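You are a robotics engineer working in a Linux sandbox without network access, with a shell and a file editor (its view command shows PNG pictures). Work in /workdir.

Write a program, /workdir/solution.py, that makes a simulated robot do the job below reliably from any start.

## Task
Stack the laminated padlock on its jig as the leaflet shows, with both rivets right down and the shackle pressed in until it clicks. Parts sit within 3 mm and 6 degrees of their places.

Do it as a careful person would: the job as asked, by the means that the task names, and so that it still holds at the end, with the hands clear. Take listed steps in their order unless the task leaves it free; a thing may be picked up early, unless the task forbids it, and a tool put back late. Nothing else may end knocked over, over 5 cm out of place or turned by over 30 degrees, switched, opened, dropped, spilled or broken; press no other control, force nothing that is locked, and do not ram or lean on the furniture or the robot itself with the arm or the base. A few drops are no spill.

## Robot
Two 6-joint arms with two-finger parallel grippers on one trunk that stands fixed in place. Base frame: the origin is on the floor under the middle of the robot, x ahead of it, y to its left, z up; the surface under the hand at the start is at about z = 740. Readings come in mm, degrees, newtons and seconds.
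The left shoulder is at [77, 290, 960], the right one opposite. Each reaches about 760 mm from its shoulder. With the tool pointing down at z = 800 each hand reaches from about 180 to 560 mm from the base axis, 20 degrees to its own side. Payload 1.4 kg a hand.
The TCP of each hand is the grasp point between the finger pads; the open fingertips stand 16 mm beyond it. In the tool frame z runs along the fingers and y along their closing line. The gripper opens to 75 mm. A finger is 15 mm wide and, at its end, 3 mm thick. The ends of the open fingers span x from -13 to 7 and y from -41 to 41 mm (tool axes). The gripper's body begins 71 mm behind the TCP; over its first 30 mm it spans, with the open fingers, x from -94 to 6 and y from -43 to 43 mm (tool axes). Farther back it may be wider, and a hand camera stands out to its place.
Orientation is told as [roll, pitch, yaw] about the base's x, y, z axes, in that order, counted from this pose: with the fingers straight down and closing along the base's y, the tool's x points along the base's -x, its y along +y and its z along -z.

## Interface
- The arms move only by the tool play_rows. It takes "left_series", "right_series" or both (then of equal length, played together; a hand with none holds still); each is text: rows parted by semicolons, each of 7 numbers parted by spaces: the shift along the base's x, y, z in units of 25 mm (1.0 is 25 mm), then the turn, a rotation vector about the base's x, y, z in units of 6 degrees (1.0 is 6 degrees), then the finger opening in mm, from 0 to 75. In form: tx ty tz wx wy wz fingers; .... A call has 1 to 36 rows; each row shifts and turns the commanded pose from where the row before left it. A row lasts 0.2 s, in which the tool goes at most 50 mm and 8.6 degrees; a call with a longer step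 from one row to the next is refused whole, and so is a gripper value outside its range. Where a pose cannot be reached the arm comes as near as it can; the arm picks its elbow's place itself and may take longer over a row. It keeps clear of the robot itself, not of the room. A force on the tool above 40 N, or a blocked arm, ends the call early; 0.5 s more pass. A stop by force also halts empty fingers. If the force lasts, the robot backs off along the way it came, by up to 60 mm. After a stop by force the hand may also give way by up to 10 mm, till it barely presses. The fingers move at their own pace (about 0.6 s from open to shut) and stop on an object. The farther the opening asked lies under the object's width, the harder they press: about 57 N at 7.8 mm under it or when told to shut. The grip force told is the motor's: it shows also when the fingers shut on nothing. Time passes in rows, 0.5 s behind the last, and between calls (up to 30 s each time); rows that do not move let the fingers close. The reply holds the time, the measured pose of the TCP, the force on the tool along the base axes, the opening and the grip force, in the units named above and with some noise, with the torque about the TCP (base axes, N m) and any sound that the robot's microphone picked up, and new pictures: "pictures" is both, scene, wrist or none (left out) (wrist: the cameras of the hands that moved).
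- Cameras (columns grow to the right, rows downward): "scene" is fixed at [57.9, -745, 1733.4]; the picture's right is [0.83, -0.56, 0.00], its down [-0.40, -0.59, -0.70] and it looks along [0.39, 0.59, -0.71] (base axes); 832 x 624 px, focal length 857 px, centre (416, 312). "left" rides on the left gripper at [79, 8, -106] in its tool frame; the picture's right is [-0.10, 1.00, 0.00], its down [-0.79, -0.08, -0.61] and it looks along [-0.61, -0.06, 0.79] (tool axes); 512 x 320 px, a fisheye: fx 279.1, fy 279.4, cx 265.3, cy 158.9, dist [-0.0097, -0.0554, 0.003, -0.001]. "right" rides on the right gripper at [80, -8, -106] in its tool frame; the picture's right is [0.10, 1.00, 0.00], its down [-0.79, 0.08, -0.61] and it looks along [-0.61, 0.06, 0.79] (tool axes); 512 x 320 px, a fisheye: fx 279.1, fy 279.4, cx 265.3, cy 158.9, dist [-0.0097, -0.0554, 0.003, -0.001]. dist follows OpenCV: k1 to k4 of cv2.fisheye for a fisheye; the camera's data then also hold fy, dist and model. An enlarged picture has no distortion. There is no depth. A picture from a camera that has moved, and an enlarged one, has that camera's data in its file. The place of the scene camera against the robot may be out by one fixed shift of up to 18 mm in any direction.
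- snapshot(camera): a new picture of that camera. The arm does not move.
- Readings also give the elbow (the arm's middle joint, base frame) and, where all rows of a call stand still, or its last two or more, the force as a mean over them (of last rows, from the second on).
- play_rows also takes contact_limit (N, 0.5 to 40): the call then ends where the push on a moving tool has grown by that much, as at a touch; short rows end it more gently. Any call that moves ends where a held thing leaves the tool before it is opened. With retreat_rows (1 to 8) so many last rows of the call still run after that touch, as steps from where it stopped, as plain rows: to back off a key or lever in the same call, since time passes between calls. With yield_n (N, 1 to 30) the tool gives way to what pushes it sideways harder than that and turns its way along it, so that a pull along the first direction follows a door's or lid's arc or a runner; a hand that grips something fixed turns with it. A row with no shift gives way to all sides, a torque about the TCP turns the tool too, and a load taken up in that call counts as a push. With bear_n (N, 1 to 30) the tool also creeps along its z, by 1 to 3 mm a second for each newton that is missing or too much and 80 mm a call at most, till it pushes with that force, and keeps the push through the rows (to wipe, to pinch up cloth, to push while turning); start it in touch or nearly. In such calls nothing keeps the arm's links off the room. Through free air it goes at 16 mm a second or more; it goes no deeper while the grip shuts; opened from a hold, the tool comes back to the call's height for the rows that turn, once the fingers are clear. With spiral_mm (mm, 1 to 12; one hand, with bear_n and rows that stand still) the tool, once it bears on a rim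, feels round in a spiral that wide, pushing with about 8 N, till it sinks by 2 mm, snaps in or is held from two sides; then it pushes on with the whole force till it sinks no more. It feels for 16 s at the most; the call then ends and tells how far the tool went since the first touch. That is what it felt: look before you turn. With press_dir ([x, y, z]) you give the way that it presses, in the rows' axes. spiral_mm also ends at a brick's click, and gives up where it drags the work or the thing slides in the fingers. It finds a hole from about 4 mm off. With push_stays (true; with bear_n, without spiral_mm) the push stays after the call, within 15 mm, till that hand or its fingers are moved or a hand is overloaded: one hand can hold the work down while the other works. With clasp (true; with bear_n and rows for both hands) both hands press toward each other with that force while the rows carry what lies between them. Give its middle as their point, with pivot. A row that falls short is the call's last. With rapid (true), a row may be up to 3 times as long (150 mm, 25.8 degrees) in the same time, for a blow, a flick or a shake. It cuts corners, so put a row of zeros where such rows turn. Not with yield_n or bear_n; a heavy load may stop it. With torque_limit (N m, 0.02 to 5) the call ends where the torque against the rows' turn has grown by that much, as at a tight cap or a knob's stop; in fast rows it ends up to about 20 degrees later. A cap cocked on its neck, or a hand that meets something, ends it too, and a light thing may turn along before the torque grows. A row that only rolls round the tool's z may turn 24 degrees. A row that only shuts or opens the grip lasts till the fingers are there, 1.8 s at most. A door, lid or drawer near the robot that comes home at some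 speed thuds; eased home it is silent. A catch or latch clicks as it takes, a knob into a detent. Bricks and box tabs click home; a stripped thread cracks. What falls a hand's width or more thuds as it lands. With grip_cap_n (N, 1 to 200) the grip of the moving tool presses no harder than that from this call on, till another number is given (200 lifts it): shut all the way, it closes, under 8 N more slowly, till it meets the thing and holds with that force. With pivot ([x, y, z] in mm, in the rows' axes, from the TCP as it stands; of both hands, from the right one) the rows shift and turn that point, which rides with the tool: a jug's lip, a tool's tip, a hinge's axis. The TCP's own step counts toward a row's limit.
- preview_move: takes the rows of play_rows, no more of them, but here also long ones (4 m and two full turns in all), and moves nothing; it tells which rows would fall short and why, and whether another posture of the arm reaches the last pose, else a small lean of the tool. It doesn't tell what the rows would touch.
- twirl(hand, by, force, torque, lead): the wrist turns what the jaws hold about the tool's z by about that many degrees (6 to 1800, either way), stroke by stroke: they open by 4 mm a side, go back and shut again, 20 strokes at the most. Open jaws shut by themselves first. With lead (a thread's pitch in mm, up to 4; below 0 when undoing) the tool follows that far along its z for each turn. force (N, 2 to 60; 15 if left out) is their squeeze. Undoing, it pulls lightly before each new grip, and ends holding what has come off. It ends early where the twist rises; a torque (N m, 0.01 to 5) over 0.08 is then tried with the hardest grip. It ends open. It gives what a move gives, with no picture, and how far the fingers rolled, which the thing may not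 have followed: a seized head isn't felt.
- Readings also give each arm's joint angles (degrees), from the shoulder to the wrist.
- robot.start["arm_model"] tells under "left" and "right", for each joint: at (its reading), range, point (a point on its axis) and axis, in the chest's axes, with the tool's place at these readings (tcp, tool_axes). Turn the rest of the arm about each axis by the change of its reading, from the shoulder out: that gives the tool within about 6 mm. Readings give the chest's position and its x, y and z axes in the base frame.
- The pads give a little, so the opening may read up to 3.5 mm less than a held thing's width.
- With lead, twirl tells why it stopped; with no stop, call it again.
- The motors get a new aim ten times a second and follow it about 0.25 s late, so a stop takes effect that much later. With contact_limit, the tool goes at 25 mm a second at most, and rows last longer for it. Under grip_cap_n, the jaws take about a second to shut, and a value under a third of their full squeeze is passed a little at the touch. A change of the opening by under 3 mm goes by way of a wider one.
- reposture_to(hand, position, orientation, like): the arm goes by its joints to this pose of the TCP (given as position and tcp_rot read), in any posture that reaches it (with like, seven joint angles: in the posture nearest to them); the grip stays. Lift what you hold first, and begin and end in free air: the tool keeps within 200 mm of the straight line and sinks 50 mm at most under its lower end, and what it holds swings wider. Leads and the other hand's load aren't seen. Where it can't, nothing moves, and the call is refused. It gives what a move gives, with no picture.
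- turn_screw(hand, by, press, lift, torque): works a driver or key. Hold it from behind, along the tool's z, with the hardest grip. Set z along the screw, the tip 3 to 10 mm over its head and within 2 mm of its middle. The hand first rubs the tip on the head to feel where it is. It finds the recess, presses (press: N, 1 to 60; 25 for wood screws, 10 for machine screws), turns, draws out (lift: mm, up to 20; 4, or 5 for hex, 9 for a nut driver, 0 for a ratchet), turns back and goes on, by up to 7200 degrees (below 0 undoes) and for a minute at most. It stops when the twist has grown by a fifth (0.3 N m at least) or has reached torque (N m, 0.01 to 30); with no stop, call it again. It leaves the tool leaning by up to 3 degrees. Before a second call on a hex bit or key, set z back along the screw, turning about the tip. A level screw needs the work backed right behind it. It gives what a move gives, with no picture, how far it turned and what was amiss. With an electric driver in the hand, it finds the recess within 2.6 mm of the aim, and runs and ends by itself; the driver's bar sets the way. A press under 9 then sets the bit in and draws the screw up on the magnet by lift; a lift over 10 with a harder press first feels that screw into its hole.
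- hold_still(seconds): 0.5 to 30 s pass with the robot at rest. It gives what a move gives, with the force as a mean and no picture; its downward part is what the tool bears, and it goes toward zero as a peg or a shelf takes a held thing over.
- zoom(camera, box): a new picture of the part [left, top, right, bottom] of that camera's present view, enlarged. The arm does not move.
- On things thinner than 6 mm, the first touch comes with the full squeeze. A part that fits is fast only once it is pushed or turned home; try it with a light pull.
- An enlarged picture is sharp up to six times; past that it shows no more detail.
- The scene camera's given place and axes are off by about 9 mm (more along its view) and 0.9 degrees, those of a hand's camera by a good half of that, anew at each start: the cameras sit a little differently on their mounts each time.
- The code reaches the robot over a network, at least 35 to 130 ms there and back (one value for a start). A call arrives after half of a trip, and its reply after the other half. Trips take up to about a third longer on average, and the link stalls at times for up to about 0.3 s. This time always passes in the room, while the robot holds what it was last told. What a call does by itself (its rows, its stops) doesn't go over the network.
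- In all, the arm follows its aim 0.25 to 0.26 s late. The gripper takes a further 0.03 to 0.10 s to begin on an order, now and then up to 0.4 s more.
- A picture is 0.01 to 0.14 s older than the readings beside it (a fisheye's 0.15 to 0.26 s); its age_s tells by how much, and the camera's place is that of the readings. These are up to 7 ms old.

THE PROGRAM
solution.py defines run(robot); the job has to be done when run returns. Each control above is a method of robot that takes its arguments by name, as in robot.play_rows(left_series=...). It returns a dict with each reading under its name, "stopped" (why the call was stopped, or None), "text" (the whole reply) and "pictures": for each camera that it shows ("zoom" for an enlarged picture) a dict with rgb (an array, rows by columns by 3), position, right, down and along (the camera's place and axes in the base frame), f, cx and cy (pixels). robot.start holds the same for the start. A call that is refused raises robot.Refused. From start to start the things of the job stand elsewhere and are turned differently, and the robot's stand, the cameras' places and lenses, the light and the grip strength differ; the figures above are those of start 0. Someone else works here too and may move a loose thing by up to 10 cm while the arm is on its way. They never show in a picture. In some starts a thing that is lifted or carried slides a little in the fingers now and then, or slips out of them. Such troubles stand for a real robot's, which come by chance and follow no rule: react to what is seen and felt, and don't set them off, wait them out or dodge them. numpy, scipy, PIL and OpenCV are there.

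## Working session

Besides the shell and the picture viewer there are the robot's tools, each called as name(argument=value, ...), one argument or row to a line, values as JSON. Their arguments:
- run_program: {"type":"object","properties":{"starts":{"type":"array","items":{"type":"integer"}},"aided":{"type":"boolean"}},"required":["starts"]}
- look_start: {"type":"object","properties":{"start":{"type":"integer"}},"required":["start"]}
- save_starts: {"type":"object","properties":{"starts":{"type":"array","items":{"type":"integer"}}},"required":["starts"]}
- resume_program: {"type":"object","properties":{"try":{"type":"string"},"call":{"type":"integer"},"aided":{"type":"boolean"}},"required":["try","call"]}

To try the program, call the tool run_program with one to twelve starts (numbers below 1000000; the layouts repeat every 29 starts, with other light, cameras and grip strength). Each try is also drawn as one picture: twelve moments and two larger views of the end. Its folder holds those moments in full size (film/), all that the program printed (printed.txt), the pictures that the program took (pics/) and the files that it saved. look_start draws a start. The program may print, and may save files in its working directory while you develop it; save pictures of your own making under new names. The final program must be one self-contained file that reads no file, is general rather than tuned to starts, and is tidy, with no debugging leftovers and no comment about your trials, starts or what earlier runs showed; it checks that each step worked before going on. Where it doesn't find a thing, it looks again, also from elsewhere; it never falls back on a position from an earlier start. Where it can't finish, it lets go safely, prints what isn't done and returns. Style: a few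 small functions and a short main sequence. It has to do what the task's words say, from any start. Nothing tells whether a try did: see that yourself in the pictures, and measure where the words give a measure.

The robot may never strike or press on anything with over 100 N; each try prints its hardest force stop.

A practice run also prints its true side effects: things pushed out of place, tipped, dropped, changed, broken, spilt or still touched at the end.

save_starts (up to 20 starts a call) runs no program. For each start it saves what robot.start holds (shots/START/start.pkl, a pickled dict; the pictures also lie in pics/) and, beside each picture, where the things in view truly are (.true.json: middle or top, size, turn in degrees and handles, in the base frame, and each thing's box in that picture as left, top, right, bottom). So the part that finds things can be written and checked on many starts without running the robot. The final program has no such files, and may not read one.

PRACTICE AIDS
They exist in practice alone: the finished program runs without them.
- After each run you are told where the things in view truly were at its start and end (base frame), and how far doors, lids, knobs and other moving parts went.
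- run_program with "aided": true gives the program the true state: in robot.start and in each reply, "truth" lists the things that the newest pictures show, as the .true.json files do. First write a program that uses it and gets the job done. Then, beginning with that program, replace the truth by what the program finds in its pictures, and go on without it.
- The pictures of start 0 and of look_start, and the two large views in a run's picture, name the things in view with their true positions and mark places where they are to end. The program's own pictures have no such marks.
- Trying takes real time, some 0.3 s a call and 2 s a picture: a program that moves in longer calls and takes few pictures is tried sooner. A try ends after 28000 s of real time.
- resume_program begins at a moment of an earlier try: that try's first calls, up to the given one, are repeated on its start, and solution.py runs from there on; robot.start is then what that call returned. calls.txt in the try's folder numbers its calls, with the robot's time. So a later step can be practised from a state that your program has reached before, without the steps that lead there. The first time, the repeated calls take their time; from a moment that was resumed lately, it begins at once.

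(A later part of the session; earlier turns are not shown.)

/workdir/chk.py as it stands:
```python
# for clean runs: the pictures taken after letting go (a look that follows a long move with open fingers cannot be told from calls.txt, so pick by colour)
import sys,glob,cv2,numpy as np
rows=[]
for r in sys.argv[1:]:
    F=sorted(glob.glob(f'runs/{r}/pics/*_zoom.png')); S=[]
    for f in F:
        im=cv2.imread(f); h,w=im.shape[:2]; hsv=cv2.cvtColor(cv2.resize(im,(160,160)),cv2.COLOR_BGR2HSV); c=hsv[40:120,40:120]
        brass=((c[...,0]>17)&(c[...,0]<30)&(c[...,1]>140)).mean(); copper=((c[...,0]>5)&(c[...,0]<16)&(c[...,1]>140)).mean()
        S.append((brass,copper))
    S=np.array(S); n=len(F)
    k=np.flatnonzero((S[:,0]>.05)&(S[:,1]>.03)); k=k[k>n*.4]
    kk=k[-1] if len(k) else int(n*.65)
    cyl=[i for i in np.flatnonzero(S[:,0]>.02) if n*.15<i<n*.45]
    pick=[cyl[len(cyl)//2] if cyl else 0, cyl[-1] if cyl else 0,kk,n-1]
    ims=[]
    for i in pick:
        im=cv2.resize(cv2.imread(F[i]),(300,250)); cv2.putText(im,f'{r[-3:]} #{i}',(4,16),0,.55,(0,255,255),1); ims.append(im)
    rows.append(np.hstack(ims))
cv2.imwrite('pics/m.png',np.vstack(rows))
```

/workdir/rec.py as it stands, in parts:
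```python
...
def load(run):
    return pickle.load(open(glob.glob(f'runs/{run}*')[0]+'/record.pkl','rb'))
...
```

run_program(
  starts=[129,130,131,132,133,134,135,136,137,138],
)

```text
start 129: the program ran to its end; ended at 540 s after 481 calls; force stops 0; side effects: none; picture: runs/039_start129/film.png
truly, at the start (base frame, mm): keyhole plate middle [465.0, 83.0, 760.0], turned -91.0 degrees; core plate middle [462.0, 166.0, 760.0], turned -90.0 degrees; core plate middle [587.0, 72.0, 760.0], turned -89.0 degrees; core plate middle [525.0, 160.0, 760.0], turned -93.0 degrees; latch plate middle [590.0, 166.0, 760.0], turned -90.0 degrees; shackle plate middle [526.0, 70.0, 760.0], turned -90.0 degrees; lock cylinder middle [491.0, -164.0, 758.0], turned -68.0 degrees; locking bar middle [514.0, -217.0, 750.0], turned -93.0 degrees; rivet middle [476.0, -255.0, 765.0], turned -90.0 degrees; rivet middle [524.0, -255.0, 765.0], turned -90.0 degrees; shackle middle [562.0, -184.0, 780.0], turned -90.0 degrees; lock case middle [458.0, -384.0, 761.0], turned -86.0 degrees; dead bolt middle [536.0, -374.0, 757.0], turned -90.0 degrees
truly, at the end (base frame, mm): keyhole plate middle [506.0, -47.0, 758.0], turned -90.0 degrees; core plate middle [506.0, -47.0, 768.0], turned -90.0 degrees; core plate middle [506.0, -48.0, 763.0], turned -90.0 degrees; core plate middle [506.0, -47.0, 773.0], turned -90.0 degrees; latch plate middle [506.0, -47.0, 778.0], turned -91.0 degrees; shackle plate middle [506.0, -48.0, 784.0], turned -90.0 degrees; lock cylinder middle [506.0, -47.0, 771.0], turned -74.0 degrees; locking bar middle [506.0, -47.0, 778.0], turned -91.0 degrees; rivet middle [497.0, -22.0, 773.0], turned -90.0 degrees; rivet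 middle [516.0, -72.0, 773.0], turned -90.0 degrees; shackle middle [506.0, -48.0, 793.0], turned -90.0 degrees; lock case middle [458.0, -384.0, 761.0], turned -86.0 degrees; dead bolt middle [536.0, -374.0, 757.0], turned -90.0 degrees; bolt keep middle [536.0, -458.0, 758.0], turned -90.0 degrees; cover plate middle [608.0, -384.0, 759.0], turned -90.0 degrees

start 130: the program ran to its end; ended at 537 s after 452 calls; force stops 0; side effects: none; picture: runs/039_start130/film.png
truly, at the start (base frame, mm): keyhole plate middle [465.0, 66.0, 760.0], turned -83.0 degrees; core plate middle [461.0, 158.0, 760.0], turned -90.0 degrees; core plate middle [590.0, 70.0, 760.0], turned -90.0 degrees; core plate middle [526.0, 166.0, 760.0], turned -90.0 degrees; latch plate middle [590.0, 166.0, 760.0], turned -90.0 degrees; shackle plate middle [526.0, 70.0, 760.0], turned -90.0 degrees; lock cylinder middle [511.0, -212.0, 758.0], turned -122.0 degrees; locking bar middle [489.0, -164.0, 750.0], turned -82.0 degrees; rivet middle [476.0, -255.0, 765.0], turned -90.0 degrees; rivet middle [524.0, -255.0, 765.0], turned -90.0 degrees; shackle middle [562.0, -184.0, 780.0], turned -90.0 degrees; lock case middle [458.0, -384.0, 761.0], turned -86.0 degrees; dead bolt middle [536.0, -374.0, 757.0], turned -90.0 degrees; cover plate middle [608.0, -384.0, 759.0], turned -90.0 degrees
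truly, at the end (base frame, mm): keyhole plate middle [506.0, -47.0, 758.0], turned -90.0 degrees; core plate middle [506.0, -47.0, 763.0], turned -90.0 degrees; core plate middle [506.0, -47.0, 773.0], turned -90.0 degrees; core plate middle [506.0, -47.0, 768.0], turned -90.0 degrees; latch plate middle [506.0, -47.0, 778.0], turned -90.0 degrees; shackle plate middle [506.0, -47.0, 784.0], turned -90.0 degrees; lock cylinder middle [506.0, -48.0, 771.0], turned -125.0 degrees; locking bar middle [506.0, -48.0, 778.0], turned -90.0 degrees; rivet middle [497.0, -22.0, 773.0], turned -90.0 degrees; rivet middle [516.0, -72.0, 773.0], turned -90.0 degrees; shackle middle [506.0, -47.0, 793.0], turned -90.0 degrees; lock case middle [458.0, -384.0, 761.0], turned -86.0 degrees; dead bolt middle [536.0, -374.0, 757.0], turned -90.0 degrees; bolt keep middle [536.0, -458.0, 758.0], turned -90.0 degrees; cover plate middle [608.0, -384.0, 759.0], turned -90.0 degrees
Trying again: the locking bar is not seen where it was.

start 131: the program ran to its end; ended at 512 s after 447 calls; force stops 0; side effects: none; picture: runs/039_start131/film.png
truly, at the start (base frame, mm): keyhole plate middle [463.0, 81.0, 760.0], turned -87.0 degrees; core plate middle [462.0, 166.0, 760.0], turned -90.0 degrees; core plate middle [590.0, 81.0, 760.0], turned -93.0 degrees; core plate middle [526.0, 166.0, 760.0], turned -90.0 degrees; latch plate middle [590.0, 166.0, 760.0], turned -90.0 degrees; shackle plate middle [526.0, 70.0, 760.0], turned -90.0 degrees; lock cylinder middle [532.0, -180.0, 758.0], turned -82.0 degrees; locking bar middle [513.0, -220.0, 750.0], turned -124.0 degrees; rivet middle [476.0, -255.0, 765.0], turned -90.0 degrees; rivet middle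 [524.0, -255.0, 765.0], turned -90.0 degrees; shackle middle [562.0, -184.0, 780.0], turned -90.0 degrees; lock case middle [458.0, -384.0, 761.0], turned -86.0 degrees; dead bolt middle [536.0, -374.0, 757.0], turned -90.0 degrees
truly, at the end (base frame, mm): keyhole plate middle [506.0, -47.0, 758.0], turned -90.0 degrees; core plate middle [506.0, -47.0, 763.0], turned -90.0 degrees; core plate middle [506.0, -47.0, 768.0], turned -90.0 degrees; core plate middle [506.0, -47.0, 773.0], turned -90.0 degrees; latch plate middle [506.0, -47.0, 778.0], turned -90.0 degrees; shackle plate middle [506.0, -47.0, 784.0], turned -90.0 degrees; lock cylinder middle [506.0, -47.0, 771.0], turned -82.0 degrees; locking bar middle [506.0, -47.0, 778.0], turned -90.0 degrees; rivet middle [497.0, -22.0, 773.0], turned -89.0 degrees; rivet middle [515.0, -72.0, 773.0], turned -90.0 degrees; shackle middle [506.0, -47.0, 793.0], turned -90.0 degrees; lock case middle [458.0, -384.0, 761.0], turned -86.0 degrees; dead bolt middle [536.0, -374.0, 757.0], turned -90.0 degrees; bolt keep middle [536.0, -458.0, 758.0], turned -90.0 degrees; cover plate middle [608.0, -384.0, 759.0], turned -90.0 degrees

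start 132: the program ran to its end; ended at 498 s after 429 calls; force stops 0; side effects: none; picture: runs/039_start132/film.png
truly, at the start (base frame, mm): keyhole plate middle [462.0, 70.0, 760.0], turned -90.0 degrees; core plate middle [462.0, 166.0, 760.0], turned -90.0 degrees; core plate middle [590.0, 70.0, 760.0], turned -90.0 degrees; core plate middle [529.0, 162.0, 760.0], turned -96.0 degrees; latch plate middle [590.0, 166.0, 760.0], turned -90.0 degrees; shackle plate middle [526.0, 70.0, 760.0], turned -90.0 degrees; lock cylinder middle [494.0, -170.0, 758.0], turned -106.0 degrees; locking bar middle [526.0, -209.0, 750.0], turned -94.0 degrees; rivet middle [476.0, -255.0, 765.0], turned -90.0 degrees; rivet middle [524.0, -255.0, 765.0], turned -90.0 degrees; shackle middle [562.0, -184.0, 780.0], turned -90.0 degrees; lock case middle [458.0, -384.0, 761.0], turned -86.0 degrees; dead bolt middle [536.0, -374.0, 757.0], turned -90.0 degrees; bolt keep middle [536.0, -458.0, 758.0], turned -90.0 degrees; cover plate middle [608.0, -384.0, 759.0], turned -90.0 degrees
truly, at the end (base frame, mm): keyhole plate middle [506.0, -47.0, 758.0], turned -90.0 degrees; core plate middle [506.0, -47.0, 768.0], turned -90.0 degrees; core plate middle [506.0, -47.0, 773.0], turned -90.0 degrees; core plate middle [506.0, -47.0, 763.0], turned -90.0 degrees; latch plate middle [506.0, -47.0, 778.0], turned -90.0 degrees; shackle plate middle [506.0, -47.0, 784.0], turned -90.0 degrees; lock cylinder middle [506.0, -47.0, 771.0], turned -108.0 degrees; locking bar middle [507.0, -47.0, 778.0], turned -90.0 degrees; rivet middle [497.0, -22.0, 773.0], turned -89.0 degrees; rivet middle [516.0, -72.0, 773.0], turned -91.0 degrees; shackle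 middle [506.0, -47.0, 793.0], turned -90.0 degrees; lock case middle [458.0, -384.0, 761.0], turned -86.0 degrees; dead bolt middle [536.0, -374.0, 757.0], turned -90.0 degrees; bolt keep middle [536.0, -458.0, 758.0], turned -90.0 degrees; cover plate middle [608.0, -384.0, 759.0], turned -90.0 degrees

start 133: the program ran to its end; ended at 553 s after 441 calls; force stops 0; side effects: none; picture: runs/039_start133/film.png
truly, at the start (base frame, mm): keyhole plate middle [463.0, 74.0, 760.0], turned -89.0 degrees; core plate middle [463.0, 161.0, 760.0], turned -89.0 degrees; core plate middle [590.0, 70.0, 760.0], turned -90.0 degrees; core plate middle [524.0, 166.0, 760.0], turned -82.0 degrees; latch plate middle [590.0, 166.0, 760.0], turned -90.0 degrees; shackle plate middle [526.0, 70.0, 760.0], turned -90.0 degrees; lock cylinder middle [504.0, -157.0, 758.0], turned -95.0 degrees; locking bar middle [562.0, -241.0, 750.0], turned -114.0 degrees; rivet middle [476.0, -255.0, 765.0], turned -90.0 degrees; rivet middle [524.0, -255.0, 765.0], turned -90.0 degrees; shackle middle [562.0, -184.0, 780.0], turned -90.0 degrees; lock case middle [458.0, -384.0, 761.0], turned -86.0 degrees; dead bolt middle [536.0, -374.0, 757.0], turned -90.0 degrees; cover plate middle [608.0, -384.0, 759.0], turned -90.0 degrees; bolt keep middle [536.0, -458.0, 758.0], turned -90.0 degrees
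truly, at the end (base frame, mm): keyhole plate middle [506.0, -48.0, 758.0], turned -90.0 degrees; core plate middle [505.0, -47.0, 763.0], turned -90.0 degrees; core plate middle [506.0, -47.0, 773.0], turned -90.0 degrees; core plate middle [506.0, -47.0, 768.0], turned -90.0 degrees; latch plate middle [506.0, -47.0, 778.0], turned -90.0 degrees; shackle plate middle [506.0, -47.0, 784.0], turned -90.0 degrees; rivet middle [497.0, -22.0, 773.0], turned -90.0 degrees; rivet middle [515.0, -73.0, 773.0], turned -89.0 degrees; shackle middle [506.0, -47.0, 793.0], turned -90.0 degrees; lock case middle [458.0, -384.0, 761.0], turned -86.0 degrees; dead bolt middle [536.0, -374.0, 757.0], turned -90.0 degrees; bolt keep middle [536.0, -458.0, 758.0], turned -90.0 degrees; cover plate middle [608.0, -384.0, 759.0], turned -90.0 degrees

start 134: the program ran to its end; ended at 617 s after 537 calls; force stops 0; side effects: none; picture: runs/039_start134/film.png
truly, at the start (base frame, mm): keyhole plate middle [463.0, 69.0, 760.0], turned -95.0 degrees; core plate middle [464.0, 151.0, 760.0], turned -92.0 degrees; core plate middle [590.0, 70.0, 760.0], turned -90.0 degrees; core plate middle [526.0, 166.0, 760.0], turned -90.0 degrees; latch plate middle [587.0, 167.0, 760.0], turned -89.0 degrees; shackle plate middle [526.0, 70.0, 760.0], turned -90.0 degrees; lock cylinder middle [506.0, -167.0, 758.0], turned -71.0 degrees; locking bar middle [510.0, -217.0, 750.0], turned -94.0 degrees; rivet middle [476.0, -255.0, 765.0], turned -90.0 degrees; rivet middle [524.0, -255.0, 765.0], turned -90.0 degrees; shackle middle [562.0, -184.0, 780.0], turned -90.0 degrees; lock case middle [458.0, -384.0, 761.0], turned -86.0 degrees; bolt keep middle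 [536.0, -458.0, 758.0], turned -90.0 degrees; dead bolt middle [536.0, -374.0, 757.0], turned -90.0 degrees; white lever middle [466.0, -723.0, 759.0], turned -90.0 degrees; green lever middle [528.0, -723.0, 759.0], turned -90.0 degrees
truly, at the end (base frame, mm): keyhole plate middle [506.0, -47.0, 758.0], turned -90.0 degrees; core plate middle [506.0, -47.0, 763.0], turned -91.0 degrees; core plate middle [506.0, -47.0, 773.0], turned -91.0 degrees; core plate middle [506.0, -47.0, 768.0], turned -91.0 degrees; latch plate middle [506.0, -47.0, 778.0], turned -91.0 degrees; shackle plate middle [506.0, -47.0, 784.0], turned -91.0 degrees; lock cylinder middle [506.0, -47.0, 771.0], turned -74.0 degrees; locking bar middle [506.0, -48.0, 778.0], turned -90.0 degrees; rivet middle [497.0, -22.0, 773.0], turned -90.0 degrees; rivet middle [516.0, -72.0, 773.0], turned -90.0 degrees; shackle middle [506.0, -47.0, 793.0], turned -90.0 degrees; lock case middle [458.0, -384.0, 761.0], turned -86.0 degrees; dead bolt middle [536.0, -374.0, 757.0], turned -90.0 degrees; bolt keep middle [536.0, -458.0, 758.0], turned -90.0 degrees; cover plate middle [608.0, -384.0, 759.0], turned -90.0 degrees
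Trying again: stopped in row 9 (left hand): the held thing left the tool; the commanded pose is now the measured one.
Trying again: stopped in row 10 (right hand): the held thing left the tool; the commanded pose is now the measured one.

start 135: the program ran to its end; ended at 573 s after 508 calls; force stops 0; side effects: none; picture: runs/039_start135/film.png
truly, at the start (base frame, mm): keyhole plate middle [462.0, 70.0, 760.0], turned -90.0 degrees; core plate middle [462.0, 166.0, 760.0], turned -90.0 degrees; core plate middle [587.0, 79.0, 760.0], turned -87.0 degrees; core plate middle [526.0, 166.0, 760.0], turned -90.0 degrees; latch plate middle [590.0, 166.0, 760.0], turned -90.0 degrees; shackle plate middle [526.0, 70.0, 760.0], turned -90.0 degrees; lock cylinder middle [523.0, -212.0, 758.0], turned -104.0 degrees; locking bar middle [569.0, -246.0, 750.0], turned -66.0 degrees; rivet middle [476.0, -255.0, 765.0], turned -90.0 degrees; rivet middle [524.0, -255.0, 765.0], turned -90.0 degrees; shackle middle [562.0, -184.0, 780.0], turned -90.0 degrees; lock case middle [458.0, -384.0, 761.0], turned -86.0 degrees; dead bolt middle [536.0, -374.0, 757.0], turned -90.0 degrees; cover plate middle [608.0, -384.0, 759.0], turned -90.0 degrees; bolt keep middle [536.0, -458.0, 758.0], turned -90.0 degrees
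truly, at the end (base frame, mm): keyhole plate middle [506.0, -47.0, 758.0], turned -90.0 degrees; core plate middle [506.0, -47.0, 768.0], turned -90.0 degrees; core plate middle [506.0, -47.0, 763.0], turned -90.0 degrees; core plate middle [506.0, -47.0, 773.0], turned -90.0 degrees; latch plate middle [506.0, -47.0, 778.0], turned -90.0 degrees; shackle plate middle [506.0, -47.0, 784.0], turned -90.0 degrees; lock cylinder middle [506.0, -47.0, 771.0], turned -108.0 degrees; locking bar middle [506.0, -47.0, 778.0], turned -90.0 degrees; rivet middle [496.0, -22.0, 773.0], turned -90.0 degrees; rivet middle [515.0, -72.0, 773.0], turned -90.0 degrees; shackle middle [506.0, -47.0, 793.0], turned -89.0 degrees; lock case middle [458.0, -384.0, 761.0], turned -86.0 degrees; dead bolt middle [536.0, -374.0, 757.0], turned -90.0 degrees; bolt keep middle [536.0, -458.0, 758.0], turned -90.0 degrees; cover plate middle [608.0, -384.0, 759.0], turned -90.0 degrees

start 136: the program ran to its end; ended at 583 s after 514 calls; force stops 0; side effects: none; picture: runs/039_start136/film.png
truly, at the start (base frame, mm): keyhole plate middle [462.0, 70.0, 760.0], turned -90.0 degrees; core plate middle [462.0, 166.0, 760.0], turned -90.0 degrees; core plate middle [590.0, 70.0, 760.0], turned -90.0 degrees; core plate middle [525.0, 155.0, 760.0], turned -89.0 degrees; latch plate middle [590.0, 152.0, 760.0], turned -87.0 degrees; shackle plate middle [527.0, 75.0, 760.0], turned -92.0 degrees; lock cylinder middle [517.0, -180.0, 758.0], turned -75.0 degrees; locking bar middle [479.0, -176.0, 750.0], turned -73.0 degrees; rivet middle [476.0, -255.0, 765.0], turned -90.0 degrees; rivet middle [524.0, -255.0, 765.0], turned -90.0 degrees; shackle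 middle [562.0, -184.0, 780.0], turned -90.0 degrees; lock case middle [458.0, -384.0, 761.0], turned -86.0 degrees; dead bolt middle [536.0, -374.0, 757.0], turned -90.0 degrees; cover plate middle [608.0, -384.0, 759.0], turned -90.0 degrees
truly, at the end (base frame, mm): keyhole plate middle [506.0, -47.0, 758.0], turned -90.0 degrees; core plate middle [506.0, -47.0, 768.0], turned -90.0 degrees; core plate middle [506.0, -47.0, 773.0], turned -90.0 degrees; core plate middle [506.0, -47.0, 763.0], turned -90.0 degrees; latch plate middle [506.0, -47.0, 778.0], turned -90.0 degrees; shackle plate middle [506.0, -47.0, 784.0], turned -90.0 degrees; locking bar middle [506.0, -47.0, 778.0], turned -89.0 degrees; rivet middle [497.0, -22.0, 773.0], turned -90.0 degrees; rivet middle [516.0, -72.0, 773.0], turned -90.0 degrees; shackle middle [506.0, -47.0, 793.0], turned -90.0 degrees; lock case middle [458.0, -384.0, 761.0], turned -86.0 degrees; dead bolt middle [536.0, -374.0, 757.0], turned -90.0 degrees; bolt keep middle [536.0, -458.0, 758.0], turned -90.0 degrees; cover plate middle [608.0, -384.0, 759.0], turned -90.0 degrees
Trying again: the locking bar is not seen where it was.

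start 137: the program ran to its end; ended at 506 s after 457 calls; force stops 0; side effects: none; picture: runs/039_start137/film.png
truly, at the start (base frame, mm): keyhole plate middle [462.0, 86.0, 760.0], turned -93.0 degrees; core plate middle [462.0, 166.0, 760.0], turned -90.0 degrees; core plate middle [590.0, 70.0, 760.0], turned -90.0 degrees; core plate middle [526.0, 166.0, 760.0], turned -90.0 degrees; latch plate middle [590.0, 166.0, 760.0], turned -90.0 degrees; shackle plate middle [526.0, 70.0, 760.0], turned -90.0 degrees; lock cylinder middle [514.0, -186.0, 758.0], turned -101.0 degrees; locking bar middle [480.0, -168.0, 750.0], turned -90.0 degrees; rivet middle [476.0, -255.0, 765.0], turned -90.0 degrees; rivet middle [524.0, -255.0, 765.0], turned -90.0 degrees; shackle middle [562.0, -184.0, 780.0], turned -90.0 degrees; lock case middle [458.0, -384.0, 761.0], turned -86.0 degrees; dead bolt middle [536.0, -374.0, 757.0], turned -90.0 degrees
truly, at the end (base frame, mm): keyhole plate middle [506.0, -47.0, 758.0], turned -90.0 degrees; core plate middle [506.0, -48.0, 763.0], turned -90.0 degrees; core plate middle [506.0, -48.0, 773.0], turned -90.0 degrees; core plate middle [506.0, -48.0, 768.0], turned -90.0 degrees; latch plate middle [506.0, -48.0, 778.0], turned -90.0 degrees; shackle plate middle [506.0, -48.0, 784.0], turned -90.0 degrees; lock cylinder middle [506.0, -47.0, 771.0], turned -102.0 degrees; locking bar middle [505.0, -47.0, 778.0], turned -91.0 degrees; rivet middle [497.0, -22.0, 773.0], turned -89.0 degrees; rivet middle [516.0, -72.0, 773.0], turned -89.0 degrees; shackle middle [506.0, -48.0, 793.0], turned -90.0 degrees; lock case middle [458.0, -384.0, 761.0], turned -86.0 degrees; dead bolt middle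 [536.0, -374.0, 757.0], turned -90.0 degrees; bolt keep middle [536.0, -458.0, 758.0], turned -90.0 degrees; cover plate middle [608.0, -384.0, 759.0], turned -90.0 degrees

start 138: the program ran to its end; ended at 543 s after 485 calls; force stops 0; side effects: none; picture: runs/039_start138/film.png
truly, at the start (base frame, mm): keyhole plate middle [462.0, 70.0, 760.0], turned -90.0 degrees; core plate middle [462.0, 166.0, 760.0], turned -90.0 degrees; core plate middle [590.0, 70.0, 760.0], turned -90.0 degrees; core plate middle [526.0, 166.0, 760.0], turned -90.0 degrees; latch plate middle [590.0, 162.0, 760.0], turned -90.0 degrees; shackle plate middle [528.0, 72.0, 760.0], turned -88.0 degrees; lock cylinder middle [532.0, -176.0, 758.0], turned -79.0 degrees; locking bar middle [484.0, -171.0, 750.0], turned -110.0 degrees; rivet middle [476.0, -255.0, 765.0], turned -90.0 degrees; rivet middle [524.0, -255.0, 765.0], turned -90.0 degrees; shackle middle [562.0, -184.0, 780.0], turned -90.0 degrees; lock case middle [458.0, -384.0, 761.0], turned -86.0 degrees; dead bolt middle [536.0, -374.0, 757.0], turned -90.0 degrees; bolt keep middle [536.0, -458.0, 758.0], turned -90.0 degrees; cover plate middle [608.0, -384.0, 759.0], turned -90.0 degrees
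truly, at the end (base frame, mm): keyhole plate middle [506.0, -47.0, 758.0], turned -90.0 degrees; core plate middle [506.0, -47.0, 763.0], turned -90.0 degrees; core plate middle [506.0, -47.0, 773.0], turned -90.0 degrees; core plate middle [506.0, -47.0, 768.0], turned -90.0 degrees; latch plate middle [506.0, -47.0, 778.0], turned -91.0 degrees; shackle plate middle [506.0, -47.0, 784.0], turned -91.0 degrees; locking bar middle [506.0, -47.0, 778.0], turned -90.0 degrees; rivet middle [497.0, -22.0, 773.0], turned -90.0 degrees; rivet middle [516.0, -72.0, 773.0], turned -90.0 degrees; shackle middle [506.0, -47.0, 793.0], turned -90.0 degrees; lock case middle [458.0, -384.0, 761.0], turned -86.0 degrees; dead bolt middle [536.0, -374.0, 757.0], turned -90.0 degrees; bolt keep middle [536.0, -458.0, 758.0], turned -90.0 degrees; cover plate middle [608.0, -384.0, 759.0], turned -90.0 degrees
```

```bash
cd /workdir && cmp solution.py runs/039_start138/solution.py && echo "solution.py is the tested build" && python chk.py 039_start133 039_start136 039_start138 && cp pics/m.png pics/hidden.png && python - <<'EOF'
import glob,cv2,numpy as np,json
rows=[]
for r in ('039_start130','039_start136'):
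    F=sorted(glob.glob(f'runs/{r}/pics/*_zoom.png'))
    P=np.array([json.load(open(f[:-4]+'.json'))['position'] for f in F])
    side=np.flatnonzero(P[:,1]<-110); groups=np.split(side,np.flatnonzero(np.diff(side)>1)+1)
    print(r,[(int(g[0]),int(g[-1])) for g in groups])
EOF
grep -H . runs/037_*/printed.txt runs/039_*/printed.txt | cut -c1-130
```

```text
solution.py is the tested build
039_start130 [(1, 1), (10, 20), (42, 46), (84, 92), (117, 121), (129, 132), (140, 143)]
039_start136 [(1, 1), (10, 20), (44, 47), (85, 93), (140, 144), (149, 152), (159, 163)]
runs/037_start115/printed.txt:Trying again: stopped in row 10 (left hand): the held thing left the tool; the commanded pose is now
runs/037_start115/printed.txt:Trying again: stopped in row 9 (right hand): the held thing left the tool; the commanded pose is now
runs/037_start120/printed.txt:Trying again: stopped in row 9 (right hand): the held thing left the tool; the commanded pose is now
runs/039_start130/printed.txt:Trying again: the locking bar is not seen where it was.
runs/039_start134/printed.txt:Trying again: stopped in row 9 (left hand): the held thing left the tool; the commanded pose is now 
runs/039_start134/printed.txt:Trying again: stopped in row 10 (right hand): the held thing left the tool; the commanded pose is no
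runs/039_start136/printed.txt:Trying again: the locking bar is not seen where it was.
```

View /workdir/pics/hidden.png

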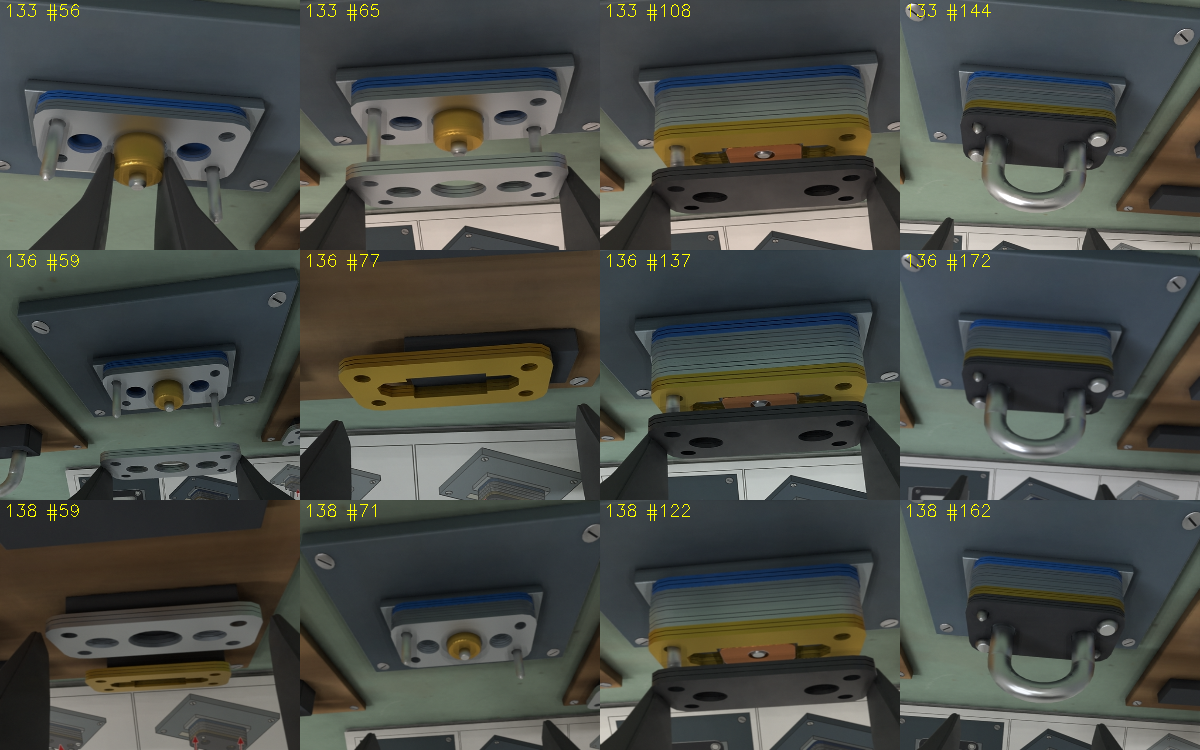

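```bash
cd /workdir && python - <<'EOF'
import glob,cv2,numpy as np
rows=[]
for r,pick in (('039_start130',[13,42,84,85,86,88]),('039_start136',[13,44,85,86,87,89])):
    F=sorted(glob.glob(f'runs/{r}/pics/*_zoom.png')); ims=[]
    for i in pick:
        im=cv2.resize(cv2.imread(F[i]),(250,240)); cv2.putText(im,f'{r[-3:]} #{i}',(4,16),0,.55,(0,255,255),1); ims.append(im)
    rows.append(np.hstack(ims))
cv2.imwrite('pics/m.png',np.vstack(rows))
EOF
```

```text
(no output)
```

View /workdir/pics/m.png

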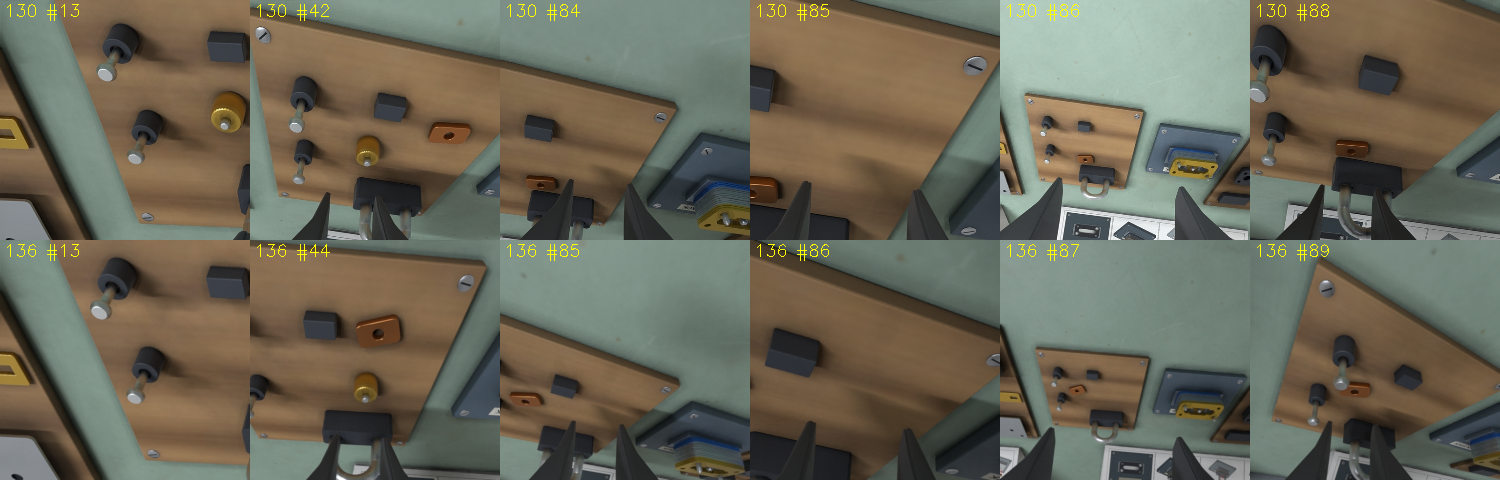

